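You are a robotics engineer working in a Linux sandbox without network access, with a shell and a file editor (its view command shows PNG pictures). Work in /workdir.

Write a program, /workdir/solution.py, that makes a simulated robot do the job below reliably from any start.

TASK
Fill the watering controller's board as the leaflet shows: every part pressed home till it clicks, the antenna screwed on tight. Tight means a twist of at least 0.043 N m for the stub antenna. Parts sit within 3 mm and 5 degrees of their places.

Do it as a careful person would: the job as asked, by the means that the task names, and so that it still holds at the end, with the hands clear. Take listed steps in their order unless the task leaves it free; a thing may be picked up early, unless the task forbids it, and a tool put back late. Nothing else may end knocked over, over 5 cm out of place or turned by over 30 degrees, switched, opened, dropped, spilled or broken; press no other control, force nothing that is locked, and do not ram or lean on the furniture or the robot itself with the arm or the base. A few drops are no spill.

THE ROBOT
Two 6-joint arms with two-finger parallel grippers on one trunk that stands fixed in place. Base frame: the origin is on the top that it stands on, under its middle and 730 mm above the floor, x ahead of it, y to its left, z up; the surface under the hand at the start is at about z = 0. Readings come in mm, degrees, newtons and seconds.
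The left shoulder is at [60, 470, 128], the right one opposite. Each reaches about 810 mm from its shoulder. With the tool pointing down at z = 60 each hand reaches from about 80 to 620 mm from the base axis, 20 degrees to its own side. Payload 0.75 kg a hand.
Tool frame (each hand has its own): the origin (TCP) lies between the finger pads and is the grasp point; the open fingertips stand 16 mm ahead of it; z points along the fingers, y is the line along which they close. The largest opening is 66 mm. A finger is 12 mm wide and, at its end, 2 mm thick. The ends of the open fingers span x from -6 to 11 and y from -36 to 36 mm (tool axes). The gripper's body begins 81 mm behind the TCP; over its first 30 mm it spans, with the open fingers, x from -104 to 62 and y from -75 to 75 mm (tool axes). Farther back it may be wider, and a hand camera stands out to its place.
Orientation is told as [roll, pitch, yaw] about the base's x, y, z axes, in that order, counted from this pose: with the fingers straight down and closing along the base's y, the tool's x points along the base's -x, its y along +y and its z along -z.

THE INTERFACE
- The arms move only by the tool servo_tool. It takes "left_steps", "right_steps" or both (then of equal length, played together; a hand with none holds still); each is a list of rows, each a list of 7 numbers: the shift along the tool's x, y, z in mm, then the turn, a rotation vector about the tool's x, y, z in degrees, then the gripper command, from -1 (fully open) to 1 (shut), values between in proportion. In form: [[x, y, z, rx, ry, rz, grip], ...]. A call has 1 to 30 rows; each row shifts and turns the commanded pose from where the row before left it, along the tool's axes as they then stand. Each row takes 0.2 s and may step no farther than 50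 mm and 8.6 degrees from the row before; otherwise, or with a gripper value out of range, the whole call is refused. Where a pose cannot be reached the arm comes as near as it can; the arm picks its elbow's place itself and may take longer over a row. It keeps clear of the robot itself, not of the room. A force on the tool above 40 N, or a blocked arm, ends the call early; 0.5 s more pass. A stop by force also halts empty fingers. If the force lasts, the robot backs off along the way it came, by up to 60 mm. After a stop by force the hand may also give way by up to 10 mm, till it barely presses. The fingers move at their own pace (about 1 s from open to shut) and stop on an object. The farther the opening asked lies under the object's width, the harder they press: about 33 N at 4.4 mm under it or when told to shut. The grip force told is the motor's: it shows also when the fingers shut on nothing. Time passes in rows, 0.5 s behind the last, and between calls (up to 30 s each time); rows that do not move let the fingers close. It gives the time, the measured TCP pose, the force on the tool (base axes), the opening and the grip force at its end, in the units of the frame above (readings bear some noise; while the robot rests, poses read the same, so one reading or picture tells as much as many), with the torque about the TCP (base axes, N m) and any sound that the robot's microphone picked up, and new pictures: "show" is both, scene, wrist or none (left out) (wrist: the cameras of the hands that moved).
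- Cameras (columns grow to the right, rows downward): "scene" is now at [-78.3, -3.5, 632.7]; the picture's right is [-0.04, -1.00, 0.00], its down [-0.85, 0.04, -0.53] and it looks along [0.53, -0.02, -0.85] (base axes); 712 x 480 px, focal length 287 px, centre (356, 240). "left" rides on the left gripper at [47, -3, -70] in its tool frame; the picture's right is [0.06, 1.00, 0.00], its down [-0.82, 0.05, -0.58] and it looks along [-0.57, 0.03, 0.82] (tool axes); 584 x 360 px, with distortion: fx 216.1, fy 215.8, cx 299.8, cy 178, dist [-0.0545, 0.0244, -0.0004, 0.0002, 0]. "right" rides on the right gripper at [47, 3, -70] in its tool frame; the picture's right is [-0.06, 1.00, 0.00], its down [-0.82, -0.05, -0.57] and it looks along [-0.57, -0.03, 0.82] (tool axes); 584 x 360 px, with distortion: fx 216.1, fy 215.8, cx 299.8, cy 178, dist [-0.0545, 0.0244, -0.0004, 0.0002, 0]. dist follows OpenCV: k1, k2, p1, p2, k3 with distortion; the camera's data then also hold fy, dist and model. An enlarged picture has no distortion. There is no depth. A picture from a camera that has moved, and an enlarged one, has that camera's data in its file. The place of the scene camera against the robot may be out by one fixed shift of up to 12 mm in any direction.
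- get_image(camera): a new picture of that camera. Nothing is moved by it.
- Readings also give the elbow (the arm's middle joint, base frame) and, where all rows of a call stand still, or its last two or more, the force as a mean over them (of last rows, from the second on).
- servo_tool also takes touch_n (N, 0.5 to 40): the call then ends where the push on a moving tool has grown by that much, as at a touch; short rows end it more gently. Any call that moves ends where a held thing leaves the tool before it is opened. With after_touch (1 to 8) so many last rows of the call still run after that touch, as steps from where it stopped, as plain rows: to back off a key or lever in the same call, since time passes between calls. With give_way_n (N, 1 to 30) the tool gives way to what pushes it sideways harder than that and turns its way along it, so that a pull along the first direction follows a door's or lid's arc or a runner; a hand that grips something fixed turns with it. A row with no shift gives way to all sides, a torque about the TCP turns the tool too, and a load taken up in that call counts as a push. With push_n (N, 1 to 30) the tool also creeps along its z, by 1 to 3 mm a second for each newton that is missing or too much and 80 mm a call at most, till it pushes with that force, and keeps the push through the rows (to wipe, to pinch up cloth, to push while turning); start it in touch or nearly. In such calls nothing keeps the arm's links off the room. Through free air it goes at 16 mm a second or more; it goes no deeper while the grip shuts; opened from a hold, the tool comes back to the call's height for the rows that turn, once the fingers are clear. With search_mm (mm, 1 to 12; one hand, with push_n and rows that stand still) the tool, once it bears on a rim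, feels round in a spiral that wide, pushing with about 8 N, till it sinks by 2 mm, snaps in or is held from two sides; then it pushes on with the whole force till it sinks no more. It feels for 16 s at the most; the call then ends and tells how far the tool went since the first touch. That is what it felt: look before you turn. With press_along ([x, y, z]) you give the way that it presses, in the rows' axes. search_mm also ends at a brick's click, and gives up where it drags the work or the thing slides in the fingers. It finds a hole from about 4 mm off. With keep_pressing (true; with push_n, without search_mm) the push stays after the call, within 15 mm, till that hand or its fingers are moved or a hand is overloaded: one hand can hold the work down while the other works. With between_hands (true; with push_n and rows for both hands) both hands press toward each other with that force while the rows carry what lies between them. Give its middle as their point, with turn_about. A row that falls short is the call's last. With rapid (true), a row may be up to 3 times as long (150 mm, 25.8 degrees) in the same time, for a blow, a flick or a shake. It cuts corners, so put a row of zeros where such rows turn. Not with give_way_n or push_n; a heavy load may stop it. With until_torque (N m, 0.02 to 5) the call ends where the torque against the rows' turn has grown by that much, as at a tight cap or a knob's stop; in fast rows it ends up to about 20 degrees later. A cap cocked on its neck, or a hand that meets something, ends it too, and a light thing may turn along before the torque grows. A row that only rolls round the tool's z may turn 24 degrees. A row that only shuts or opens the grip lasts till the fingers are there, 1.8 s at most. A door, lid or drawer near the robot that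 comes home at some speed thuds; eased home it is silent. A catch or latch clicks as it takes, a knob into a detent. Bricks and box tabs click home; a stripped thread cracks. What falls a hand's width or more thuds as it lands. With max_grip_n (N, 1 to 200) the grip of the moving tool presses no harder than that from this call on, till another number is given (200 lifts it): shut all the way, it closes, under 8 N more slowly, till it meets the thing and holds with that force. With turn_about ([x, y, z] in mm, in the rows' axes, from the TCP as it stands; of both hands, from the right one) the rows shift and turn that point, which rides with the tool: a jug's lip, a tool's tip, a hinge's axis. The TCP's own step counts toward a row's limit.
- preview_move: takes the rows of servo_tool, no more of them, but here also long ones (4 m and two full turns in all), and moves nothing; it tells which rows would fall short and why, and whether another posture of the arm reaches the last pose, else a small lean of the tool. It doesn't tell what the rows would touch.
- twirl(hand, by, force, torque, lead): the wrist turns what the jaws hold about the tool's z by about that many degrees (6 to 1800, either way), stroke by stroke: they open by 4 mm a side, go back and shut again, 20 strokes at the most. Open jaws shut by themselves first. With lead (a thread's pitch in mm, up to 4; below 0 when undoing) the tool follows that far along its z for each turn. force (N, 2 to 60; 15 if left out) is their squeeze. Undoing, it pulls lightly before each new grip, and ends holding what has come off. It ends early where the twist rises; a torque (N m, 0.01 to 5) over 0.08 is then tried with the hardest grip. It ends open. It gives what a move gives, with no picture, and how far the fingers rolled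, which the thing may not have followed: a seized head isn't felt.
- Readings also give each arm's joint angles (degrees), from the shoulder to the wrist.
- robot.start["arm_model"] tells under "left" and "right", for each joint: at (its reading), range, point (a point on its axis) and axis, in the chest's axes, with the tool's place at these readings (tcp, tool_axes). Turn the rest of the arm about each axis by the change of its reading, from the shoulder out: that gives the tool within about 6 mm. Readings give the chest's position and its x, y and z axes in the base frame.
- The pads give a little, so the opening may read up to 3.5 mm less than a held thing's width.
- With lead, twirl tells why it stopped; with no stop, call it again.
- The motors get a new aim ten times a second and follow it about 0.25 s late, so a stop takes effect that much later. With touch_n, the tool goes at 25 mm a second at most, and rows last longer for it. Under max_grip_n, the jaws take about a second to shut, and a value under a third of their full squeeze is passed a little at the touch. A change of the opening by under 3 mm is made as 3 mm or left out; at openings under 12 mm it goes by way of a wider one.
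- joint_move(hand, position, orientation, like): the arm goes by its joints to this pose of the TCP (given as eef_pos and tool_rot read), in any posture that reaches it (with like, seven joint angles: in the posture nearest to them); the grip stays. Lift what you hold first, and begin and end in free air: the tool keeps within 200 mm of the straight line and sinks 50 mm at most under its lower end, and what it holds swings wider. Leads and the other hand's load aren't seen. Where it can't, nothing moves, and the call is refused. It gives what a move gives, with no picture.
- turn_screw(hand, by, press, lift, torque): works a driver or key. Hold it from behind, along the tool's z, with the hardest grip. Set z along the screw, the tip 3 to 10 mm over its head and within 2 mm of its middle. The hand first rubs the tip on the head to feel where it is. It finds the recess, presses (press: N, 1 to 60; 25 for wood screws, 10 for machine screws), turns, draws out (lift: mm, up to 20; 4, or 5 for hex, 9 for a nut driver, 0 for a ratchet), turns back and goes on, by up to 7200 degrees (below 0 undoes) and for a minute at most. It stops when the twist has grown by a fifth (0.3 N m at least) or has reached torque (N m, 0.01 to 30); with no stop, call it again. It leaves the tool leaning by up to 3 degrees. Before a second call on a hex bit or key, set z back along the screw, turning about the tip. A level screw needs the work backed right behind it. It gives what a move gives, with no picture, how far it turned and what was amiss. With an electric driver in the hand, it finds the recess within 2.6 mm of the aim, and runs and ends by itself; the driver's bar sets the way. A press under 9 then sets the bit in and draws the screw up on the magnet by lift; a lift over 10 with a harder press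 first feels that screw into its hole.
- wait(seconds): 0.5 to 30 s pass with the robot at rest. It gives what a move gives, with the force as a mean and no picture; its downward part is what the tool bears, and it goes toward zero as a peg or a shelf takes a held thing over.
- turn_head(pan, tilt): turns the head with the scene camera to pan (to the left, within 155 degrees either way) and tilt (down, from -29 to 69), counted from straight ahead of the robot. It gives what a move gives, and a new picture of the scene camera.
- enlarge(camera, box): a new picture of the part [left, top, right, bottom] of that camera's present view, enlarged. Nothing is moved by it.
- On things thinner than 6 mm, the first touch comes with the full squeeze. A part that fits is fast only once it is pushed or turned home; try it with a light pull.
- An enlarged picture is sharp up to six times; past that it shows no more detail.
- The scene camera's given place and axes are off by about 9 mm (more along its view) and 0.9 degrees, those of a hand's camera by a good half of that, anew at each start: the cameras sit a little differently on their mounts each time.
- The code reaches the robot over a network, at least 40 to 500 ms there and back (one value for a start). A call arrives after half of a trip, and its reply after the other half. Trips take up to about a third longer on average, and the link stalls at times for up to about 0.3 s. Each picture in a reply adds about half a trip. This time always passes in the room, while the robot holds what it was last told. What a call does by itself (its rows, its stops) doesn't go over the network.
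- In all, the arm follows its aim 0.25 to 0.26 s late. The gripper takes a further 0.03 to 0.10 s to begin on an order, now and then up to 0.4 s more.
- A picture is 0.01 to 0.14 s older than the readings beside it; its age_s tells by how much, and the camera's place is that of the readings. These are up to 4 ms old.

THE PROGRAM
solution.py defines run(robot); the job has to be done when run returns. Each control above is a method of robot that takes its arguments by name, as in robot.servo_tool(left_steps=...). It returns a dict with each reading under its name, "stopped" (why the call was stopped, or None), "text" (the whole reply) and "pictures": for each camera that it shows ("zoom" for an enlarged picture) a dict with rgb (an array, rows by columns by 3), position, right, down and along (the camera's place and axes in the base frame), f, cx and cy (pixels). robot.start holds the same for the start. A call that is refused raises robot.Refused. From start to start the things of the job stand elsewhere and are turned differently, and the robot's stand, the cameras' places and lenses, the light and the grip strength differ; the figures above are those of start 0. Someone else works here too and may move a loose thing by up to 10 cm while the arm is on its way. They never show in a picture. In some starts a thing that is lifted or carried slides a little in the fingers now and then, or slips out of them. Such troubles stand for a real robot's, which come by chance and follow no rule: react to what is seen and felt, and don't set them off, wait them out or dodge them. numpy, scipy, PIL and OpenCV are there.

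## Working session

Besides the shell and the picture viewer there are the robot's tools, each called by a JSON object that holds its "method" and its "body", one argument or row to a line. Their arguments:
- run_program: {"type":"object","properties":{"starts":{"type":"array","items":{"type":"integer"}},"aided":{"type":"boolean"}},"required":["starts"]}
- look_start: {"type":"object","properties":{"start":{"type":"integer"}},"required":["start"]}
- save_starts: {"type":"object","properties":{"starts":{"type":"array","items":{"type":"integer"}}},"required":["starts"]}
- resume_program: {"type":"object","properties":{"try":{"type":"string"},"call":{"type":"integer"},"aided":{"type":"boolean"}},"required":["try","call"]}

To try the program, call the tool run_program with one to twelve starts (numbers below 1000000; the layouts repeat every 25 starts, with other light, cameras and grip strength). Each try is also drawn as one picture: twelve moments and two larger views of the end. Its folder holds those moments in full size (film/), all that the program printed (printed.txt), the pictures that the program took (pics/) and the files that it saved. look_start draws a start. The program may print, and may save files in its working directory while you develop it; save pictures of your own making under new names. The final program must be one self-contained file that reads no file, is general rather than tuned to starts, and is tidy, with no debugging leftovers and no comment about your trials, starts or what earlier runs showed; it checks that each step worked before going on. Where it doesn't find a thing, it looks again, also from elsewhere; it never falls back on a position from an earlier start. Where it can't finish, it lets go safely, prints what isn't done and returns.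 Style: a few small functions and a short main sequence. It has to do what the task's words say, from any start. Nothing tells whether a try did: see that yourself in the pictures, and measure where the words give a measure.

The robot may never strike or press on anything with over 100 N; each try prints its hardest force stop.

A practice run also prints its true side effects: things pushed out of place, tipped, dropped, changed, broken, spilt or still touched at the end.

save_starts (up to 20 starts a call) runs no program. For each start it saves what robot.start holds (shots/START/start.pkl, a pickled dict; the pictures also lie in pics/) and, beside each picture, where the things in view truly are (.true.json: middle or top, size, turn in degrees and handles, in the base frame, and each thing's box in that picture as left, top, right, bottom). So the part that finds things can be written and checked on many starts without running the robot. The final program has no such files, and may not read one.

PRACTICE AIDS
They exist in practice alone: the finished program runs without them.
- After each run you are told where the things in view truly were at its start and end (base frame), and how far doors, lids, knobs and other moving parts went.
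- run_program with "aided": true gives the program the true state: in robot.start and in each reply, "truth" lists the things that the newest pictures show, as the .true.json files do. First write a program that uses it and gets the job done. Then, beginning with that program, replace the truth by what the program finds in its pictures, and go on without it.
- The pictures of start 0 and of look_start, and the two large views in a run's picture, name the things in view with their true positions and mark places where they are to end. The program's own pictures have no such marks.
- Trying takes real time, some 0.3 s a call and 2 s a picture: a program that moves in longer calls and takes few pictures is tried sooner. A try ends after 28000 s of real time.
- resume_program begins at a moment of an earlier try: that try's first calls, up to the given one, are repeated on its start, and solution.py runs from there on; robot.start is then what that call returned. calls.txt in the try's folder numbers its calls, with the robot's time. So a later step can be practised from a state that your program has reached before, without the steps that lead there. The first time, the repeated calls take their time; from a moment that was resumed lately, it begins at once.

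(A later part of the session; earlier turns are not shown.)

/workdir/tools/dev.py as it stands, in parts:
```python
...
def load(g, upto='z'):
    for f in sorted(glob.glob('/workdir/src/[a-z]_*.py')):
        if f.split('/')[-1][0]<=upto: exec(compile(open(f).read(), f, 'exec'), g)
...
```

```bash
cd /workdir && cat src/j_work.py exp/debug.py tools/build.py; ls tools tmp runs
```

```text
# ---------------------------------------------------------------- taking a part

def go(bench, arm, T, part=None):
    """Bring a hand to a pose, the other arm being out of the way."""
    bench.park(keep=arm)
    if (apart(arm.tool, T) < (25, 15)).all():
        return arm.glide(T)
    arm.local = np.eye(4)
    if not np.isfinite(arm.joints(T)).all():
        raise Trouble('the place is out of reach')
    arm.travel(arm.joints(T), bench.terrain(part))


def viewpoints(bench, point, seen_from):
    """An arm and a pose for a look at a point, from another side than those before."""
    terrain, options = bench.terrain(), []
    for arm, turn, lean in itertools.product(bench.arms, range(0, 360, 30), (0, 20, -20)):
        R = rot([0, 0, turn]) @ rot([0, lean, 0]) @ DOWN
        T = pose(point - R[:, 2] * 75, R)
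        sight = unit((T @ arm.mount)[:3, 3] - point)
        alike = max([sight @ unit(eye - point) for eye in seen_from], default=0)
        options.append((arm.strain(T) + hand_cost(terrain, T, 50) + arm.parked + 10 * alike, len(options), arm, T))
    cost, _, arm, T = min(options)
    if not np.isfinite(cost):
        raise Trouble('no view of the place')
    return arm, T


def sight(bench, arm, part):
    """Fit the part in the hand's picture, and tell whether that can be trusted."""
    kind, camera, terrain = part.kind, arm.camera, bench.terrain(part)
    view = arm.look(part.middle, 500).around(apply(inv(camera), part.middle), 90)
    ground = apply(part.pose, kind.corners)[:, 2].min()
    beside = moved(bench.fixtures, inv(camera))
    seen = Fit(np.eye(4), merit=-np.inf)
    for poses in ([shifted(part.pose, -ground * UP)] + lying_poses(kind), any_poses(kind)):
        if seen.score < 0.65:
            again = search(view, camera, kind, part.middle, ground, poses, 14, arm.own_fingers(), beside, 6)
            seen = max(seen, again, key=lambda f: f.merit)
    found = Part(part.name, squared(kind, camera @ seen.pose))
    agrees = norm(apply(found.pose, kind.corners) - apply(part.pose, kind.corners), axis=1).max() < 10 \
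        or kind.round and norm(found.middle - part.middle) < 8
    note('sight', part.name, seen.score, seen.merit, 'moved', found.middle - part.middle, apart(found.pose, part.pose)[1], 'tilt', tilt_of(found.pose), 'drop', drop_to_rest(found, -UP, terrain), pic=(view, kind.solids, seen.pose))  #D
    if seen.score > 0.45:
        drop = drop_to_rest(found, -UP, terrain)
        correction = pose(-UP * drop * (abs(drop) < 4))
        part.pose, arm.local = correction @ found.pose, correction @ arm.local
    return seen.score > (0.48 if agrees else 0.65)


def squared(kind, T):
    """A round part's pose with its x axis level, as its turn about its own axis is of no account."""
    if not kind.round:
        return T
    across = np.cross(UP, T[:3, 2]) if abs(T[2, 2]) < 0.98 else np.cross([0, 1, 0], T[:3, 2])
    return pose(T[:3, 3], np.c_[unit(across), np.cross(T[:3, 2], unit(across)), T[:3, 2]])


def locate(bench, arm, part):
    """Make sure of the part's pose, from other sides if need be. One that isn't there is forgotten."""
    eyes = []
    while not sight(bench, arm, part):
        eyes.append(arm.camera[:3, 3])
        if len(eyes) == 3:
            bench.loose.remove(part)
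            raise Trouble(f'the {part.name} is not where it was seen')
        arm, T = viewpoints(bench, part.middle, eyes)
        go(bench, arm, T)


def approach(bench, part, goals, failed):
    """Bring a hand up to the part, till the look from there bears the planned move out."""
    looked = None
    for _ in range(6):
        def shunned(arm, grip):
            return 4 * failed.count(id(grip)) - 1.5 * (looked == (arm, id(grip)))
        try:
            move = plan(bench.arms, bench.terrain(part), part, goals, shunned)
            arm, ready = move.arm, part.pose @ move.grip.pose @ pose(-STANDOFF * UP)
            if looked and not arm.parked and (apart(arm.tool, ready) < (12, 12)).all():
                return move
            looked = arm, id(move.grip)
        except Trouble:
            if looked:
                raise
            arm, ready = viewpoints(bench, part.middle, [])
            looked = arm, None
        go(bench, arm, ready)
        locate(bench, arm, part)
    raise Trouble(f'no steady view of the {part.name}')


def see_held(arm, kind, held, view):
    """The pose of the part between the fingers, where it may have slid or turned."""
    closing, hiding = arm.mount[1, :3], arm.own_fingers()
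    prior = doubt(3, 8, closing, 1, 3)
    seen = fit(view, kind.solids, inv(arm.mount) @ held, 14, prior, hiding)
    if seen.score < 0.68:
        patch = Patch(view, apply(inv(arm.mount) @ held, kind.middle), kind.radius + 12)
        patch.hide(hiding)
        for turn in (0, -12, 12, -25, 25, -40, 40):
            guess = inv(arm.mount) @ pose(TIP, rot([0, turn, 0])) @ pose(-TIP) @ held
            again = fit(view, kind.solids, patch.best_place(kind.solids, guess)[1], 14, prior, hiding)
            seen = again if again.score > seen.score + 0.03 else seen
    note('held', seen.score, offset(arm.mount @ seen.pose, held), 'gap', arm.reading('finger_gap'), pic=(view, kind.solids, seen.pose, hiding))  #D
    if seen.score < 0.4:
        return held
    found = arm.mount @ seen.pose
    if kind.round:
        found[:3, :3] = turn_onto(held[:3, 2], found[:3, 2]) @ held[:3, :3]
    arm.load = apply(found, kind.corners)
    return found


def look_ahead(arm):
    return arm.look(apply(arm.tool, (0, 0, 35)), 420)


def take(arm, part, grip):
    """Grip the part and lift it; tells its pose in the hand."""
    T = part.pose @ grip.pose
    arm.set_gap(grip.width + SLACK)
    arm.glide(T @ pose(-13 * UP))
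    arm.glide(T, 5)
    if norm(arm.miss(T)) > 1.6:
        arm.glide(T)
    note('at part', arm.miss(T))  #D
    held = inv(arm.tool) @ part.pose
    arm.set_gap(0)
    note('gripped', arm.reading('finger_gap'), grip.width, arm.miss(T))  #D
    if abs(arm.reading('finger_gap') + 1.3 - grip.width) > 3:
        raise Trouble(f'the fingers did not close well on the {part.name}')
    held[1, 3] = inv(grip.pose)[1, 3]
    arm.load = apply(held, part.kind.corners)
    arm.glide(shifted(arm.tool, STANDOFF * UP), 13)
    return see_held(arm, part.kind, held, look_ahead(arm))


def let_go(arm):
    """Open the fingers a little and draw the hand back."""
    arm.set_gap(min(arm.reading('finger_gap') + SLACK + 1.3, 66))
    arm.load = np.zeros((0, 3))
    arm.glide(arm.tool @ pose(-STANDOFF * UP), 13)


def put_down(bench, arm, part, held, target):
    """Set the part down on the bench for a new grip."""
    go(bench, arm, shifted(target, 30 * UP) @ inv(held), part)
    held = see_held(arm, part.kind, held, look_ahead(arm))
    arm.glide(shifted(target, 8 * UP) @ inv(held))
    arm.glide(shifted(target, -0.7 * UP) @ inv(held), 4)
    note('put', offset(arm.tool @ held, target), arm.reading('force'))  #D
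    part.pose = target
    let_go(arm)


# ---------------------------------------------------------------- seating a part

def see_seat(bench, arm, kind, held):
    """Fit the held part and the board in one picture, and correct the arm by it."""
    view = look_ahead(arm)
    held = see_held(arm, kind, held, view)
    hiding, guess = arm.own_fingers() + moved(kind.solids, inv(arm.mount) @ held), inv(arm.camera) @ bench.board
    seen = fit(view, BOARD + bench.fitted, guess, 14, doubt(3, 1), hiding)
    if seen.score < 0.6:
        seen = max(seen, search_board(view, guess, hiding, 15, bench.fitted), key=lambda f: f.score)
    note('seat', seen.score, seen.marks, offset(arm.camera @ seen.pose, bench.board), pic=(view, BOARD + bench.fitted, seen.pose, hiding))  #D
    if seen.score < 0.5 or apart(arm.camera @ seen.pose, bench.board)[0] > 9:
        return None
    arm.local = bench.board @ inv(arm.camera @ seen.pose) @ arm.local
    return held


def misfit(arm, kind, held, S):
    """How far the held part's plugs are out of line with the seat, and how high above it."""
    feet = kind.corners[kind.corners[:, 2] < 0.1]
    off = apply(inv(S) @ arm.tool @ held, feet) - feet
    return (norm(off.mean(0)[:2]) if kind.round else norm(off[:, :2], axis=1).max()), off[:, 2].mean()


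def line_up(bench, arm, part, held, seat):
    """Bring the part just over its socket; tells its pose in the hand."""
    kind = part.kind
    for _ in range(3):
        go(bench, arm, bench.board @ seat @ pose(32 * UP) @ inv(held), part)
        seen = see_seat(bench, arm, kind, held)
        if seen is not None:
            break
        bench.see_board()
    else:
        raise Trouble('the seat is not clear to see')
    held, S = seen, bench.board @ seat
    for attempt in range(4):
        arm.glide(S @ pose((kind.depth + 3.5) * UP) @ inv(held), 10)
        if attempt < 2:
            held = see_seat(bench, arm, kind, held)
        if held is None:
            raise Trouble('the seat is not clear to see')
        note('over', offset(inv(S) @ arm.tool @ held, np.eye(4)), misfit(arm, kind, held, S))  #D
        if misfit(arm, kind, held, S)[0] < 0.8:
            break
    return held


def press(arm, point, before):
    """Push straight down at a point of the tool, harder step by step, till there is a click."""
    push, steps = yielding(arm.q, arm.side, point, -4 * UP), 0
    try:
        while arm.rig.clicks == before and steps < 7:
            arm.lead(push)
            steps += 1
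            note('push', 4 * steps, arm.tool[:3, 3], arm.reading('force'))  #D
        arm.lead(-steps * push)
    except Trouble:
        note('push stopped')  #D
        pass
    return arm.rig.clicks > before


def plug_in(bench, arm, part, held, seat):
    """Line the part up and press it home; tells whether it clicked."""
    before = arm.rig.clicks
    for _ in range(3):
        held = line_up(bench, arm, part, held, seat)
        S = bench.board @ seat
        arm.glide(S @ inv(held), 3)
        note('down', offset(inv(S) @ arm.tool @ held, np.eye(4)), arm.reading('force'))  #D
        if press(arm, held[:3, 3], before):
            note('home', offset(inv(S) @ arm.tool @ held, np.eye(4)))  #D
            see_seat(bench, arm, part.kind, held)  #D
            return True
        arm.glide(shifted(arm.tool, 20 * UP), 7)
    return False


def screw_on(bench, arm, part, held, seat):
    held = line_up(bench, arm, part, held, seat)
    S = bench.board @ seat
    arm.glide(S @ inv(held), 3)
    note('down', offset(inv(S) @ arm.tool @ held, np.eye(4)), arm.reading('force'))  #D
    for _ in range(2):
        arm.aim = None
        reply = arm.rig.call('twirl', hand=arm.hand, by=1080, force=15, torque=0.06, lead=0.7)
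        note('twirl', offset(inv(S) @ arm.tool @ held, np.eye(4)), txt(reply))  #D
        look_ahead(arm)  #D
    return True


def recover(bench):
    """After a mishap: free the hands and draw them up."""
    for arm in bench.arms:
        if not arm.parked:
            try:
                let_go(arm)
            except Trouble:
                arm.load = np.zeros((0, 3))


def fill(bench, name, place):
    """Put a part of this kind on the seat at that place of the board."""
    kind, failed = KINDS[name], []
    seat = pose((*place, kind.sits))
    for _ in range(12):
        try:
            if not any(part.name == name for part in bench.loose):
                bench.survey(name)
            goals = [bench.board @ seat @ pose(turn=rot([0, 0, turn])) for turn in range(0, 360, 90 if kind.round else 360)]
            parts = [part for part in bench.loose if part.name == name]
            if not parts:
                raise Trouble(f'no {name} is to be seen')
            part = min(parts, key=lambda part: (not part.handled, -part.middle[1]))
            part.handled = True
            note('=====', name, place, part.middle)  #D
            move = approach(bench, part, goals, failed)
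            failed.append(id(move.grip))
            held = take(move.arm, part, move.grip)
            if not move.final:
                put_down(bench, move.arm, part, held, move.target)
                continue
            seat = inv(bench.board) @ move.target
            if (screw_on if name == 'antenna' else plug_in)(bench, move.arm, part, held, seat):
                bench.loose.remove(part)
                bench.seated.append(Part(name, seat))
                let_go(move.arm)
                return
            put_down(bench, move.arm, part, held, part.pose)
        except Trouble as trouble:
            note('TROUBLE', trouble)  #D
            recover(bench)
    raise Trouble(f'the {name} could not be seated')


def run(robot):
    bench = Bench(Rig(robot))
    bench.set_up()
    for name, kind in KINDS.items():
        for place in kind.seats:
            try:
                fill(bench, name, place)
            except Trouble as trouble:
                print('Not done:', trouble)
    bench.park()
import pickle, time, traceback
np.set_printoptions(precision=1, suppress=True, linewidth=250)
STATE=dict(rig=None,n=0,calls=0,t0=time.time())
def tilt_of(T): return float(np.degrees(np.arccos(np.clip(T[2,2],-1,1))))
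def txt(r): return ' | '.join(l for l in r['text'].split('\n') if not l.startswith(('left_','right_','left joints','right joints','left elbow','right elbow','chest','head','time','stops so','truth')))[:500]
def _fmt(a):
    if isinstance(a,(float,np.floating)): return f'{a:.2f}'
    if isinstance(a,(list,tuple)) and len(a) and not isinstance(a[0],str): return str(np.array(a,float))
    return str(a)
def note(*a,pic=None):
    rig=STATE['rig']; tag=''
    if pic is not None:
        STATE['n']+=1; tag=f" #{STATE['n']}"; v=pic[0]; im=np.ascontiguousarray(v.picture['rgb'].copy())
        pickle.dump(dict(pic=dict(v.picture,rgb=cv2.imencode('.png',im)[1]),grey=v.grey,pose=pic[2],tag=a[0],name=STATE.get('name'),cams={h:(x.camera,x.mount,x.reading('finger_gap')) for h,x in STATE.get('arms',{}).items() if not x.parked}),open(f"v{STATE['n']:03d}.pkl",'wb'))
        e=find_edges(v,pic[1],pic[2],list(pic[3]) if len(pic)>3 else [],3,5)
        if e is not None:
            for p,t in zip(e.pixels,match_edges(v,e,pic[2],.8)[1]): cv2.circle(im,(int(p[0]*16),int(p[1]*16)),12,(0,255,255) if t>.5 else (255,0,0),-1,cv2.LINE_AA,4)
        cv2.putText(im,tag,(3,18),0,.6,(255,255,0),2); cv2.imwrite(f"v{STATE['n']:03d}.jpg",im[...,::-1])
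    if a[0]=='=====': STATE['name']=a[1]
    with open('log.txt','a') as f: f.write(f"{STATE['calls']} {rig.readings['time'] if rig else 0:.0f}s "+' '.join(map(_fmt,a))+tag+'\n')
    if a[0]=='TROUBLE': STATE.setdefault('troubles',[]).append(f"{STATE['calls']}:{STATE.get('name','')[:5]}:{str(a[1])[:60]}")
_call=Rig.call
def _spy(self,name,**k):
    STATE['rig']=self; r=_call(self,name,**k); STATE['calls']+=1
    t=txt(r) if name in('servo_tool','joint_move') else ''
    if r['stopped'] or 'heard' in t or 'short' in t: note('  reply',name,t)
    return r
Rig.call=_spy
_binit=Bench.__init__
def _bi(self,rig): _binit(self,rig); STATE['arms']={a.hand:a for a in self.arms}; STATE['bench']=self
Bench.__init__=_bi
_run=run
def run(robot):
    try: _run(robot)
    except Exception: note('CRASH',traceback.format_exc()); print(traceback.format_exc()[-600:])
    print('seated',len(STATE['bench'].seated),'real',round(time.time()-STATE['t0']),STATE.get('troubles',[])[:8])
import sys,glob,re
# build.py UPTO [extra files]: concatenate src modules up to a letter, plus extras, into solution.py; UPTO=final strips '#D' lines
final=sys.argv[1]=='final'
txt=''.join(open(f).read() for f in sorted(glob.glob('/workdir/src/[a-z]_*.py')) if final or f.split('/')[-1][0]<=sys.argv[1])
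if final: txt=''.join(l for l in txt.splitlines(True) if not l.rstrip().endswith('#D'))
txt+=''.join('\n\n'+open(f).read() for f in sys.argv[2:])
open('/workdir/solution.py','w').write(txt); compile(txt,'s','exec'); print(txt.count('\n'),'lines')
runs:
002_start1
004_start0
005_start0
006_start0
007_start0
007_start12
007_start23
008_start0
008_start2
008_start4
008_start8
009_start1
009_start3
010_start1
011_start1
012_start3
013_start0
013_start12
013_start13
013_start17
013_start18
013_start23
013_start4
013_start5
014_start26
014_start28

tmp:
a.png
arm.pkl
b.png
c.png
cal.pkl
cal_ant.py
cal_arm.py
cal_arm2.py
cal_board.py
cal_finger.py
cal_models.py
mounts.pkl
o1
o2
ortho.py
parts0.pkl
parts12.pkl
parts13.pkl
parts18.pkl
parts23.pkl
ref.py
refa.pkl
refb.pkl
resa.pkl
resb.pkl
servo_fit.py
show.py
stiff.py
t1.py
t2.py
t3.py
t4.py
t_close.py
t_plan.py
t_search.py
t_spots.py
t_survey.py

tools:
build.py
dev.py
mont.py
shapefit.py
```

```bash
cd /workdir && cut -c1-230 runs/014_start28/log.txt | sed -n 1,140p
```

```text
5 6s board 0.79 [274.7 -17.5  22.1]
7 9s fingers 0.88
8 9s sight 0.69
10 11s sight 0.81
12 13s sight 0.80
14 16s sight 0.85
16 19s sight 0.77
18 23s sight 0.85
20 28s sight 0.77
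20 28s calibrated left [-13.   -4.2   1.1  -1.2   0.    0.3   1.6  -1.2  -1.4  -3.9  -4.8   6.8  -0.1  -0.2  -0.1] 0.90
23 34s board 0.80 [274.8 -17.5  24. ]
25 38s fingers 0.90
26 38s sight 0.70
28 40s sight 0.83
30 42s sight 0.77
32 45s sight 0.86
34 47s sight 0.84
36 52s sight 0.82
38 56s sight 0.79
38 56s calibrated right [ 2.6 -6.5  1.3 -0.1 -0.1  0.3  2.4 -0.  -2.3 -0.9  1.2 -3.7  0.5 -0.   0.7] 0.67
41 63s board 0.79 [274.8 -17.5  24. ]
43 63s board 0.80 [274.8 -17.5  24. ]
49 63s found display [ 110.1 -303.6    8.4] 0.40 0.92 1822.47
49 63s found relay [167.7 237.7  23.1] 0.21 0.89 1641.03
49 63s found relay [257.8 297.4  23.1] 0.33 0.88 1563.47
49 63s found relay [440.  149.2  23.1] 0.48 0.88 1399.30
49 63s found relay [297.8 174.9  23.2] 0.32 0.86 1390.53
49 63s found main controller [113.6  58.8   9.3] 1.04 0.79 1360.47
49 63s found power module [ 318.7 -222.1   22.6] 0.46 0.82 1176.12
49 63s found clock board [130.  322.5   9. ] 0.63 0.81 1051.51
49 63s found alarm [ 269.4 -349.9   20.6] 0.79 0.89 921.58
49 63s found fuse [ 247.2 -207.1   17.2] 90.25 0.85 753.29
49 63s found terminal block [466.7 -98.   17.2] 90.26 0.89 641.64
49 63s found terminal block [456.3 -21.9  17.3] 89.89 0.85 590.33
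49 63s found terminal block [442.9  14.9  17.3] 89.93 0.84 589.96
49 63s found terminal block [385.1 193.6  17.3] 90.01 0.81 530.07
49 63s found holder [ 362.4 -335.7   45.1] 1.66 0.80 1871.78
49 63s found wireless board [ 113.8 -223.7    9.2] 0.49 0.85 1120.79
49 63s found soil board [254.1 370.5  20.7] 0.92 0.83 602.01
49 63s found knob [ 433.  -158.8   19.3] 0.61 0.63 169.97
49 63s found knob [ 396.7 -272.2   19.3] 0.54 0.54 123.25
49 63s ===== terminal block [-112.   72.] [385.1 193.6  17.3]
49 63s plan left 78 20.00 lean 40.01 50.00 to [386.  248.   11.1] 0.00 cost 12.22
51 102s sight terminal block 0.91 567.01 moved [ 0.1  0.6 -0.5] 179.92 tilt 89.67 drop -0.50 #1
51 102s plan left 41 20.00 lean 39.67 50.00 to [345.4  95.4  24. ] 0.00 cost 7.97
53 109s sight terminal block 0.89 709.08 moved [-0.1 -0.4  0.1] 0.66 tilt 90.31 drop 0.00 #2
53 109s plan left 191 20.00 lean 40.31 50.00 to [345.4  95.4  24. ] 0.00 cost 9.05
55 116s sight terminal block 0.91 568.44 moved [ 0.   0.3 -0.5] 0.60 tilt 89.71 drop -0.50 #3
55 116s plan left 191 20.00 lean 39.71 50.00 to [345.4  95.4  24. ] 0.00 cost 7.41
58 121s at part [-0.5  0.2  0.1]
59 122s gripped 18.90 20.00 [-1.   0.9 -0.1]
61 123s held 0.88 [ 0.2 -0.  -0.3  0.3  0.2 -0.1] gap 18.90 #4
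64 136s held 0.85 [ 0.1 -0.2 -0.4  0.5 -0.1  0.1] gap 18.90 #5
64 136s seat 0.81 199.13 [-0.7 -0.4 -0.  -0.1  0.2 -0.1] #6
66 138s held 0.78 [-0.9 -0.2 -1.2  0.3 -4.9  0.3] gap 18.90 #7
66 138s seat 0.84 237.25 [-0.3  0.2 -0.3  0.1 -0.  -0. ] #8
66 138s over [-0.1 -2.5 12.7 -5.   0.3 -0.1] [ 2.6 12.7]
68 139s held 0.81 [ 1.  -0.   1.   0.2  4.9 -0. ] gap 18.90 #9
68 139s seat 0.86 211.33 [-0.1 -0.2  0.1 -0.1 -0.1 -0.1] #10
68 139s over [-0.9  0.4 12.9  4.8  0.2  0.3] [ 1.1 12.9]
69 141s over [-0.2 -0.6 12.8 -0.   0.  -0.1] [ 0.6 12.8]
70 143s down [ 1.2  1.5  8.2  0.7 -0.8  0.3] [-8.5  7.4 15.4]
71 144s push 4 [330.6  94.6  54.6] [-6.3  7.2 18.9]
72 145s push 8 [330.6  94.6  54.5] [-7.3  2.9 24. ]
73 146s push 12 [330.7  94.7  54.4] [-6.6  7.3 26.3]
74 147s push 16 [330.7  94.6  53.8] [-4.5  7.2 30.1]
75 148s   reply servo_tool heard: snap
75 148s push 20 [329.3  96.3  45.2] [-0.2 -0.5 27. ]
76 149s   reply servo_tool heard: pop
76 149s home [-0.2 -0.2 -1.4 -0.3 -0.7  0.4]
77 149s held 0.70 [ 2.4  0.  -1.6 -0.4  2.  -0. ] gap 18.90 #11
77 149s seat 0.79 267.20 [0.2 0.1 0.3 0.  0.2 0. ] #12
78 151s   reply servo_tool heard: snap
79 152s ===== terminal block [-68.  72.] [442.9  14.9  17.3]
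81 158s sight terminal block 0.89 708.97 moved [-0.   0.6 -0. ] 179.92 tilt 90.24 drop 0.00 #13
81 158s TROUBLE no way to get the terminal block to its place
83 163s ===== terminal block [-68.  72.] [442.9  15.5  17.3]
85 166s sight terminal block 0.90 694.00 moved [-0.1 -0.   0. ] 0.25 tilt 90.35 drop 0.00 #14
85 166s TROUBLE no way to get the terminal block to its place
87 171s ===== terminal block [-68.  72.] [442.9  15.5  17.3]
89 173s sight terminal block 0.89 700.97 moved [ 0.3 -0.1  0. ] 0.13 tilt 90.34 drop 0.00 #15
89 173s TROUBLE no way to get the terminal block to its place
91 178s ===== terminal block [-68.  72.] [443.2  15.4  17.3]
93 181s sight terminal block 0.89 690.64 moved [-0.5  0.1  0. ] 0.08 tilt 90.31 drop 0.00 #16
93 181s TROUBLE no way to get the terminal block to its place
95 185s ===== terminal block [-68.  72.] [442.7  15.5  17.3]
97 188s sight terminal block 0.89 699.73 moved [ 0.4 -0.  -0. ] 0.07 tilt 90.26 drop 0.00 #17
97 188s TROUBLE no way to get the terminal block to its place
99 192s ===== terminal block [-68.  72.] [443.1  15.5  17.3]
101 194s sight terminal block 0.89 702.88 moved [-0.  0.  0.] 0.09 tilt 90.25 drop 0.00 #18
101 194s TROUBLE no way to get the terminal block to its place
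103 198s ===== terminal block [-68.  72.] [443.1  15.5  17.4]
105 201s sight terminal block 0.90 698.96 moved [-0.2 -0.   0. ] 0.09 tilt 90.31 drop 0.00 #19
105 201s TROUBLE no way to get the terminal block to its place
107 205s ===== terminal block [-68.  72.] [442.9  15.5  17.4]
109 208s sight terminal block 0.90 705.33 moved [ 0.1 -0.2 -0.1] 0.19 tilt 90.35 drop -0.25 #20
109 208s TROUBLE no way to get the terminal block to its place
111 212s ===== terminal block [-68.  72.] [443.   15.3  17.5]
113 214s sight terminal block 0.89 694.78 moved [-0.2  0.3 -0.2] 0.10 tilt 90.38 drop -0.25 #21
113 214s TROUBLE no way to get the terminal block to its place
115 218s ===== terminal block [-68.  72.] [442.8  15.5  17.5]
117 221s sight terminal block 0.89 705.24 moved [ 0.1 -0.4 -0.2] 0.19 tilt 90.26 drop 0.00 #22
117 221s TROUBLE no way to get the terminal block to its place
119 225s ===== terminal block [-68.  72.] [442.9  15.2  17.3]
121 228s sight terminal block 0.90 699.39 moved [-0.1  0.2 -0.1] 0.12 tilt 90.36 drop -0.25 #23
121 228s TROUBLE no way to get the terminal block to its place
123 232s ===== terminal block [-68.  72.] [442.8  15.3  17.4]
125 235s sight terminal block 0.90 703.46 moved [ 0.4  0.1 -0. ] 0.10 tilt 90.28 drop 0.00 #24
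125 235s TROUBLE no way to get the terminal block to its place
127 239s ===== terminal block [-24.  72.] [443.2  15.4  17.4]
129 241s sight terminal block 0.89 689.79 moved [-0.1  0.2 -0.2] 0.07 tilt 90.30 drop 0.00 #25
129 241s TROUBLE no way to get the terminal block to its place
131 245s ===== terminal block [-24.  72.] [443.1  15.6  17.2]
133 248s sight terminal block 0.89 690.41 moved [-0.1 -0.4  0. ] 0.09 tilt 90.26 drop 0.00 #26
133 248s TROUBLE no way to get the terminal block to its place
135 252s ===== terminal block [-24.  72.] [443.   15.1  17.2]
137 255s sight terminal block 0.89 709.03 moved [0.1 0.5 0.1] 0.12 tilt 90.23 drop 0.00 #27
137 255s TROUBLE no way to get the terminal block to its place
139 259s ===== terminal block [-24.  72.] [443.1  15.6  17.3]
141 261s sight terminal block 0.89 706.84 moved [-0.   0.  -0.1] 0.10 tilt 90.30 drop -0.25 #28
141 261s TROUBLE no way to get the terminal block to its place
143 265s ===== terminal block [-24.  72.] [443.1  15.6  17.4]
145 268s sight terminal block 0.89 702.39 moved [ 0.1 -0.2 -0.1] 0.08 tilt 90.33 drop 0.00 #29
145 268s TROUBLE no way to get the terminal block to its place
147 272s ===== terminal block [-24.  72.] [443.1  15.5  17.3]
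149 275s sight terminal block 0.90 695.09 moved [ 0.   0.1 -0.1] 0.05 tilt 90.37 drop 0.00 #30
149 275s TROUBLE no way to get the terminal block to its place
151 279s ===== terminal block [-24.  72.] [443.1  15.5  17.3]
153 282s sight terminal block 0.89 695.37 moved [-0.  -0.  -0.1] 0.11 tilt 90.33 drop -0.25 #31
153 282s TROUBLE no way to get the terminal block to its place
155 286s ===== terminal block [-24.  72.] [443.1  15.5  17.4]
157 288s sight terminal block 0.89 702.60 moved [-0.3 -0.1 -0.1] 0.10 tilt 90.39 drop 0.00 #32
157 288s TROUBLE no way to get the terminal block to its place
159 292s ===== terminal block [-24.  72.] [442.9  15.4  17.3]
161 295s sight terminal block 0.89 709.98 moved [ 0.2 -0.   0. ] 0.06 tilt 90.38 drop 0.00 #33
161 295s TROUBLE no way to get the terminal block to its place
163 299s ===== terminal block [-24.  72.] [443.1  15.4  17.3]
165 302s sight terminal block 0.89 696.59 moved [-0.1  0.1 -0.1] 0.09 tilt 90.31 drop 0.00 #34
165 302s TROUBLE no way to get the terminal block to its place
167 306s ===== terminal block [-24.  72.] [443.   15.5  17.3]
```

```bash
cd /workdir && cat tools/mont.py tools/dev.py; ls runs/014_start28 | head -20; ls runs/014_start28/pics | wc -l; ls runs/014_start28/pics | head
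```

```text
import sys
from PIL import Image, ImageDraw
def mont(files, out, cols, scale=1.0, label=False):
    ims=[Image.open(f).convert('RGB') if isinstance(f,str) else Image.fromarray(f) for f in files]
    ims=[i.resize((int(i.width*scale),int(i.height*scale)),Image.LANCZOS) for i in ims]
    w=max(i.width for i in ims);h=max(i.height for i in ims)
    rows=(len(ims)+cols-1)//cols
    M=Image.new('RGB',(w*cols,h*rows))
    for k,i in enumerate(ims):
        if label and isinstance(files[k],str): ImageDraw.Draw(i).text((2,2),files[k].split('/')[-1],fill=(255,255,0))
        M.paste(i,(k%cols*w,k//cols*h))
    M.save(out)
if __name__=='__main__':
    mont(sys.argv[4:],sys.argv[1],int(sys.argv[2]),float(sys.argv[3]),True)
import sys, glob, pickle, json, time
import numpy as np, cv2
np.set_printoptions(precision=2, suppress=True, linewidth=170)
def load(g, upto='z'):
    for f in sorted(glob.glob('/workdir/src/[a-z]_*.py')):
        if f.split('/')[-1][0]<=upto: exec(compile(open(f).read(), f, 'exec'), g)
def draw(g, view, rgb, solids, T, hiding=(), col=(0,255,255), img=None):
    im=np.ascontiguousarray(rgb.copy()) if img is None else img
    e=g['find_edges'](view,solids,T,list(hiding),3,4)
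    if e is not None:
        tr=g['match_edges'](view,e,T,.8)[1]
        for p,t in zip(e.pixels,tr):
            cv2.circle(im,(int(p[0]*16),int(p[1]*16)),12,col if t>.5 else (255,0,0),-1,cv2.LINE_AA,4)
    return im
calls.txt
film
film.png
log.txt
pics
printed.txt
solution.py
v001.jpg
v001.pkl
v002.jpg
v002.pkl
v003.jpg
v003.pkl
v004.jpg
v004.pkl
v005.jpg
v005.pkl
v006.jpg
v006.pkl
v007.jpg
398
000_left.json
000_left.png
000_right.json
000_right.png
000_scene.json
000_scene.png
003_scene.json
003_scene.png
004_scene.json
004_scene.png
```

```bash
cd /workdir && cut -c1-250 runs/014_start28/log.txt | awk '$1>=570' | head -120
```

```text
570 950s push 4 [227.1 -50.1  52.2] [ 2.5  5.6 15.3]
571 951s   reply servo_tool heard: snap
571 951s push 8 [227.2 -50.2  51.3] [ 2.   6.3 17.7]
572 952s home [-0.1 -0.2  0.4 -0.1  0.2  0. ]
573 952s held 0.88 [ 0.2 -0.  -0.1  0.   0.9 -0. ] gap 25.90 #175
573 952s seat 0.80 382.00 [-0.2  0.  -0.2 -0.2 -0.2  0. ] #176
575 956s ===== knob [ 82. -68.] [ 433.  -158.8   19.3]
575 956s plan right 936 19.40 lean 0.61 0.00 to [ 207.7 -100.3   31.5] 0.00 cost 0.20
577 960s sight knob 0.76 231.22 moved [-2.3  0.7 -5.1] 1.65 tilt 0.74 drop -5.25 #177
577 960s plan right 650 19.40 lean 0.74 0.00 to [ 207.7 -100.3   31.5] 0.00 cost 1.89
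579 964s sight knob 0.71 229.46 moved [ 0.9  2.4 -0.8] 0.40 tilt 0.40 drop -6.00 #178
579 964s plan right 650 19.40 lean 0.40 0.00 to [ 207.7 -100.3   31.5] 0.00 cost 1.17
583 970s at part [5.4 2.  2.7]
584 971s gripped 17.00 19.40 [6.4 2.7 2.9]
586 972s held 0.68 [-0.  -0.1  0.2 -0.5  3.5  0. ] gap 17.00 #179
588 975s held 0.65 [-0.   0.  -0.2  0.2 -0.3 -0. ] gap 17.00 #180
588 975s seat 0.77 510.81 [ 0.1  0.1  0.2 -0.1  0.  -0. ] #181
590 977s held 0.62 [-0.1  0.2  0.3  0.4  0.9  0. ] gap 17.00 #182
590 977s seat 0.77 475.05 [-0.   0.4 -0.  -0.   0.   0. ] #183
590 977s over [-2.  -0.2 12.9 -0.5 -0.5  0.1] [ 2.  12.9]
592 978s held 0.65 [ 0.1 -0.   0.   0.1  0.6  0. ] gap 17.00 #184
592 978s seat 0.76 499.67 [ 0.   0.  -0.1 -0.1 -0.   0. ] #185
592 978s over [ 1.3 -0.7 12.3 -0.5 -0.3 -0.3] [ 1.5 12.3]
593 980s over [ 0.3 -1.  12.4 -0.3 -0.3  0.3] [ 1.  12.4]
594 981s over [-0.4  0.6 14.9  0.5  0.4 -0.1] [ 0.7 14.9]
595 983s down [ 2.3 -0.3  2.9  0.  -0.3 -0.1] [ 0.  -0.7 14.4]
596 984s push 4 [ 211.6 -103.2   59.8] [ 0.2 -1.4 17.4]
597 985s push 8 [ 211.9 -103.5   59.2] [-1.2 -4.9 17.2]
598 986s push 12 [ 212.8 -105.3   55.4] [ 1.2  0.3 16.3]
599 987s push 16 [ 214.  -110.3   47.5] [ 3.  -2.7  9. ]
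600 988s push 20 [ 211.4 -112.4   42.6] [ 2.8  3.2 11.1]
601 990s push 24 [ 211.3 -112.6   42.5] [ 3.3  2.9 16.3]
602 990s push 28 [ 211.1 -112.9   42.4] [ 3.2  3.7 18.7]
606 994s held 0.69 [ -1.7   0.3  -1.9  -1.  -28.2   0.4] gap 16.70 #186
606 994s seat 0.76 502.94 [-0.4 -0.2 -0.3 -0.   0.1  0. ] #187
608 996s held 0.91 [ 0.7 -0.  -1.  -0.   0.2 -0.1] gap 16.70 #188
608 996s seat 0.85 506.48 [ 0.6 -0.2  0.5  0.2  0.1 -0.1] #189
608 996s over [-0.8 -1.4 14.1 -0.2 -0.3  0.3] [ 1.6 14.1]
610 998s held 0.92 [ 0.1 -0.  -0.3 -0.  -0.2  0.4] gap 16.70 #190
610 998s seat 0.86 518.97 [-0.2  0.3 -0.2 -0.   0.   0.1] #191
610 998s over [-0.9  1.6 13.2  0.2  0.   0. ] [ 1.8 13.2]
611 1000s over [ 1.  -1.9 11.4 -0.2  0.1 -0.4] [ 2.2 11.4]
612 1001s over [ 1.2  2.1 14.2  0.4 -0.1 -0.2] [ 2.4 14.2]
613 1002s down [ 0.3 -1.5  3.  -0.3 -0.2  0.3] [0.  0.4 9.8]
614 1004s push 4 [204.3 -95.8  55.5] [-0.5 -4.2 13.4]
615 1005s push 8 [205.3 -97.4  51. ] [2.  4.1 6.5]
616 1006s push 12 [205.4 -96.8  46.9] [ 2.7  1.3 11.9]
617 1007s push 16 [205.2 -96.8  45.9] [ 3.6  4.6 16. ]
618 1008s push 20 [205.  -96.9  45.6] [ 4.2  4.7 20.3]
619 1009s push 24 [205.1 -96.9  43.4] [ 4.3  3.  20.6]
620 1010s   reply servo_tool heard: snap
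620 1010s push 28 [205.4 -97.2  42.4] [ 5.1  3.8 23.9]
621 1011s home [  1.5  -3.6 -10.1  -0.3   0.3  -0.5]
622 1011s held 0.70 [-3.5 -0.5 -1.2 -0.2  0.3 -0.3] gap 17.00 #192
622 1011s seat 0.78 414.89 [ 0.  -0.5  0.4 -0.   0.1  0.1] #193
624 1014s ===== knob [118. -68.] [ 396.7 -272.2   19.3]
624 1014s plan right 504 19.40 lean 0.54 0.00 to [ 208.2 -136.3   31.5] 0.00 cost 0.17
626 1017s sight knob 0.48 130.99 moved [  6.6 -14.2  -1.7] 108.78 tilt 98.47 drop -4.50 #194
628 1025s sight knob 0.69 208.96 moved [-7.4  8.  -7.2] 108.80 tilt 3.40 drop -9.50 #195
628 1025s TROUBLE no way to get the knob to its place
630 1032s ===== knob [118. -68.] [ 395.9 -278.3   10.3]
632 1042s sight knob 0.76 187.41 moved [2.7 8.1 0.8] 3.48 tilt 1.04 drop -8.25 #196
632 1042s TROUBLE no way to get the knob to its place
634 1048s ===== knob [118. -68.] [ 398.5 -270.2   11.1]
636 1054s sight knob 0.77 175.09 moved [-0.2 -0.4 -0.6] 0.49 tilt 1.29 drop -9.00 #197
636 1054s TROUBLE no way to get the knob to its place
638 1061s ===== knob [118. -68.] [ 398.4 -270.6   10.5]
640 1067s sight knob 0.73 147.78 moved [ 0.3 -0.  -0.4] 0.23 tilt 1.51 drop -9.25 #198
640 1067s TROUBLE no way to get the knob to its place
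642 1074s ===== knob [118. -68.] [ 398.7 -270.7   10.1]
644 1081s sight knob 0.68 157.73 moved [-2.9  2.   0.6] 0.82 tilt 1.67 drop -8.75 #199
644 1081s TROUBLE no way to get the knob to its place
646 1088s ===== knob [118. -68.] [ 395.8 -268.7   10.7]
648 1095s sight knob 0.75 135.09 moved [ 3.  -1.9 -0.1] 0.73 tilt 1.40 drop -8.75 #200
648 1095s TROUBLE no way to get the knob to its place
650 1101s ===== knob [118. -68.] [ 398.8 -270.6   10.6]
652 1108s sight knob 0.69 163.32 moved [-3.   1.7 -0. ] 0.70 tilt 1.72 drop -9.00 #201
652 1108s TROUBLE no way to get the knob to its place
654 1115s ===== knob [118. -68.] [ 395.8 -268.9   10.6]
656 1121s sight knob 0.75 149.00 moved [ 2.7 -1.7  0.2] 0.83 tilt 1.48 drop -8.75 #202
656 1121s TROUBLE no way to get the knob to its place
658 1128s ===== knob [118. -68.] [ 398.5 -270.6   10.8]
660 1134s sight knob 0.75 148.92 moved [ 0.   0.3 -0.5] 0.18 tilt 1.52 drop -9.25 #203
660 1134s TROUBLE no way to get the knob to its place
662 1140s ===== knob [118. -68.] [ 398.5 -270.2   10.3]
664 1146s sight knob 0.74 151.64 moved [ 0.1  0.1 -0.1] 0.05 tilt 1.50 drop -9.25 #204
664 1146s TROUBLE no way to get the knob to its place
666 1153s ===== knob [118. -68.] [ 398.7 -270.2   10.2]
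668 1160s sight knob 0.71 187.66 moved [-2.8  1.7  0.1] 0.39 tilt 1.28 drop -9.25 #205
668 1160s TROUBLE no way to get the knob to its place
670 1167s ===== knob [118. -68.] [ 395.9 -268.5   10.3]
672 1174s sight knob 0.74 135.54 moved [ 3.  -2.   0.2] 0.51 tilt 1.14 drop -9.00 #206
672 1174s TROUBLE no way to get the knob to its place
674 1181s ===== antenna [108.  73.] [ 362.3 -335.6   47.1]
674 1181s plan right 1656 12.66 lean 1.66 0.00 to [ 349.1 -124.5   32. ] 0.00 cost 0.11
676 1186s sight antenna 0.83 391.53 moved [ 1.3 -0.9 -1. ] 179.46 tilt 0.33 drop -12.00 #207
676 1186s plan right 1656 12.66 lean 0.33 0.00 to [ 349.1 -124.5   32. ] 0.00 cost -1.39
678 1193s sight antenna 0.80 387.65 moved [-0.6  0.5 -0.2] 0.70 tilt 0.40 drop -12.00 #208
678 1193s plan right 1656 12.66 lean 0.40 0.00 to [ 349.1 -124.5   32. ] 0.00 cost -1.39
681 1198s at part [-0.8 -0.7 -0.5]
682 1199s gripped 11.60 12.66 [-0.7 -0.9 -0.9]
684 1201s held 0.85 [ 0.   0.1 -0.7 -0.2 -1.6 -0.3] gap 11.60 #209
686 1207s held 0.78 [-0.3 -0.   0.2  0.  -0.1 -0.2] gap 11.60 #210
686 1207s seat 0.78 221.56 [-0.  -0.2 -0.4 -0.3  0.   0.1] #211
688 1209s held 0.74 [ 0.9  0.1  0.1 -0.1  0.8  0. ] gap 11.60 #212
688 1209s seat 0.80 169.53 [ 0.3  0.4 -0.1 -0.2  0.2 -0. ] #213
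688 1209s over [0.9 0.5 8.1 0.3 0.8 0.5] [1.  8.1]
690 1210s held 0.74 [ 0.1  0.1 -0.5 -0.1 -0.5  0.2] gap 11.60 #214
690 1210s seat 0.79 152.98 [-0.1 -0.3  0.2  0.   0.2  0. ] #215
690 1210s over [-1.9  0.5 11.7  0.  -0.5 -0.5] [ 1.9 11.7]
691 1212s over [0.7 0.6 8.8 0.1 0.  0. ] [0.9 8.8]
692 1213s over [-0.3 -0.6 10.1 -0.1  0.1  0. ] [ 0.7 10.1]
693 1215s down [-0.4  0.9  2.6 -0.1  0.1 -0.1] [ 2.3  2.8 12.8]
694 1318s twirl [  -1.3    7.8  -10.8   -0.2    0.8 -164.2] fingers rolled: 495.0 | strokes: 7
696 1334s   reply twirl 
696 1334s twirl [ -0.8   1.1 -11.7   1.2  -0.9 130.7] fingers rolled: 39.0 | strokes: 2 | stopped: the twist at the wrist rose to the torque asked for
```

```bash
cd /workdir && python tools/mont.py tmp/a.png 2 1.0 runs/014_start28/v004.jpg runs/014_start28/v007.jpg runs/014_start28/v011.jpg runs/014_start28/v003.jpg
```

```text
(no output)
```

View /workdir/tmp/a.png

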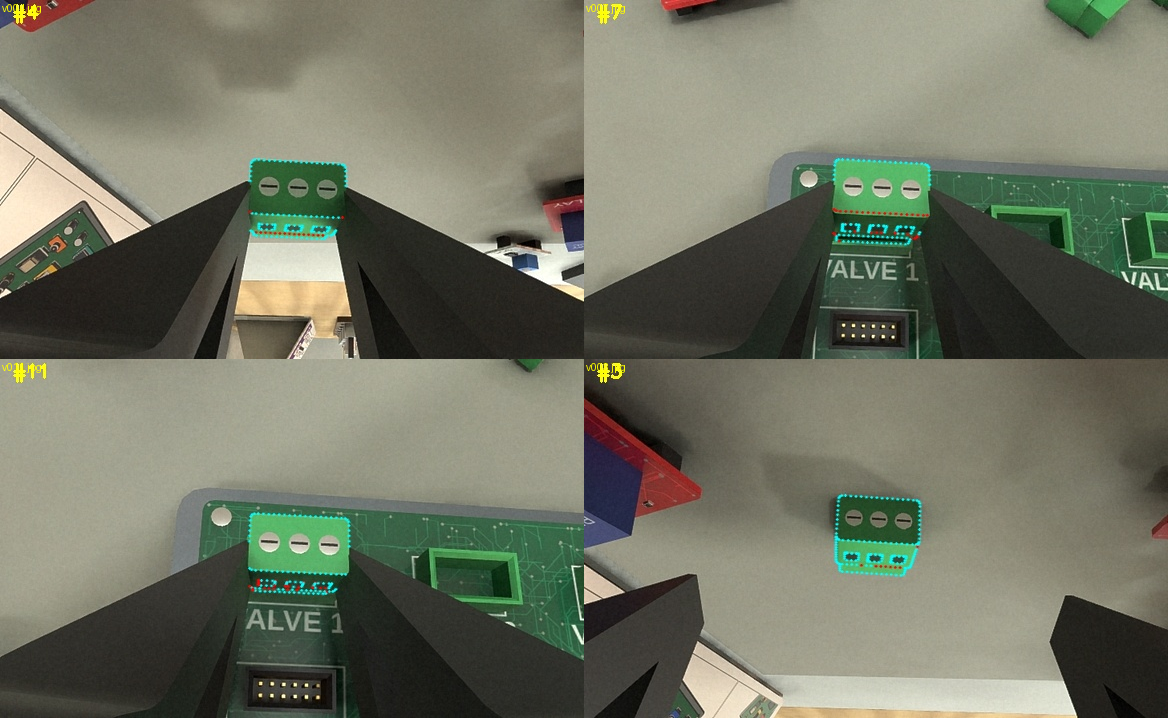

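```bash
cd /workdir && cat runs/014_start28/pics/003_scene.json | head -30; ls runs/014_start28/pics | sed -n 10,30p; python - <<'E'
import json,glob,numpy as np
for st in (26,28):
  for f in sorted(glob.glob(f'runs/014_start{st}/pics/*.json')):
    j=json.load(open(f))
    if 'position' not in j: continue
    p=np.array(j['position']);a=np.array(j['along'])
    if p[2]<300 and p[0]>365 and a[0]<-0.2: print(f,p.round(),a.round(2),round(j['f']))
E
```

```text
{"position": [-78.1, -0.2, 632.8], "right": [-0.0023, -1.0, 0.0], "down": [-0.8489, 0.0019, -0.5285], "along": [0.5285, -0.0012, -0.8489], "f": 278.6, "cx": 356.0, "cy": 240.0, "age_s": 0.032}004_scene.png
005_zoom.json
005_zoom.png
007_zoom.json
007_zoom.png
008_zoom.json
008_zoom.png
011_zoom.json
011_zoom.png
013_zoom.json
013_zoom.png
016_zoom.json
016_zoom.png
018_zoom.json
018_zoom.png
021_zoom.json
021_zoom.png
023_zoom.json
023_zoom.png
026_scene.json
026_scene.png
runs/014_start26/pics/023_zoom.json [386.  64. 159.] [-0.73  0.32 -0.6 ] 368
runs/014_start26/pics/046_zoom.json [380. -88. 149.] [-0.7  -0.34 -0.62] 368
runs/014_start26/pics/1505_zoom.json [ 395. -356.  161.] [-0.41  0.32 -0.85] 486
runs/014_start26/pics/1523_zoom.json [382. -82. 119.] [-0.37 -0.43 -0.82] 407
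runs/014_start26/pics/312_zoom.json [387. -79. 167.] [-0.54  0.1  -0.84] 407
runs/014_start26/pics/314_zoom.json [387. -78. 140.] [-0.53  0.09 -0.84] 407
runs/014_start26/pics/316_zoom.json [388. -79. 137.] [-0.53  0.08 -0.84] 407
runs/014_start26/pics/321_zoom.json [387. -80. 125.] [-0.53  0.09 -0.85] 407
runs/014_start26/pics/765_zoom.json [477.  83. 162.] [-0.43 -0.05 -0.9 ] 484
runs/014_start26/pics/772_zoom.json [504.  91. 149.] [-0.6  -0.07 -0.8 ] 485
runs/014_start26/pics/779_zoom.json [503.  89. 148.] [-0.61 -0.09 -0.79] 407
runs/014_start28/pics/023_zoom.json [384.  61. 152.] [-0.69  0.39 -0.61] 368
runs/014_start28/pics/045_zoom.json [381. -90. 148.] [-0.69 -0.37 -0.62] 368
runs/014_start28/pics/294_zoom.json [393. -80. 155.] [-0.54  0.03 -0.84] 407
runs/014_start28/pics/296_zoom.json [392. -80. 132.] [-0.55  0.02 -0.84] 407
runs/014_start28/pics/298_zoom.json [392. -80. 132.] [-0.55  0.03 -0.84] 407
runs/014_start28/pics/304_zoom.json [392. -80. 122.] [-0.54  0.04 -0.84] 407
runs/014_start28/pics/625_zoom.json [ 480. -159.  142.] [-0.54  0.03 -0.84] 486
runs/014_start28/pics/627_zoom.json [ 453. -197.  140.] [-0.21  0.49 -0.85] 486
runs/014_start28/pics/634_zoom.json [ 456. -193.  140.] [-0.2   0.51 -0.84] 407
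runs/014_start28/pics/728_zoom.json [ 399. -358.  159.] [-0.44  0.28 -0.85] 486
runs/014_start28/pics/738_zoom.json [ 385. -147.  169.] [-0.43  0.3  -0.85] 407
runs/014_start28/pics/740_zoom.json [ 387. -144.  144.] [-0.44  0.28 -0.85] 407
runs/014_start28/pics/742_zoom.json [ 391. -145.  147.] [-0.45  0.29 -0.85] 407
```

```bash
cd /workdir && python tools/mont.py tmp/a.png 2 1.0 runs/014_start28/pics/294_zoom.png runs/014_start26/pics/779_zoom.png runs/014_start26/pics/312_zoom.png runs/014_start28/pics/738_zoom.png
```

```text
(no output)
```

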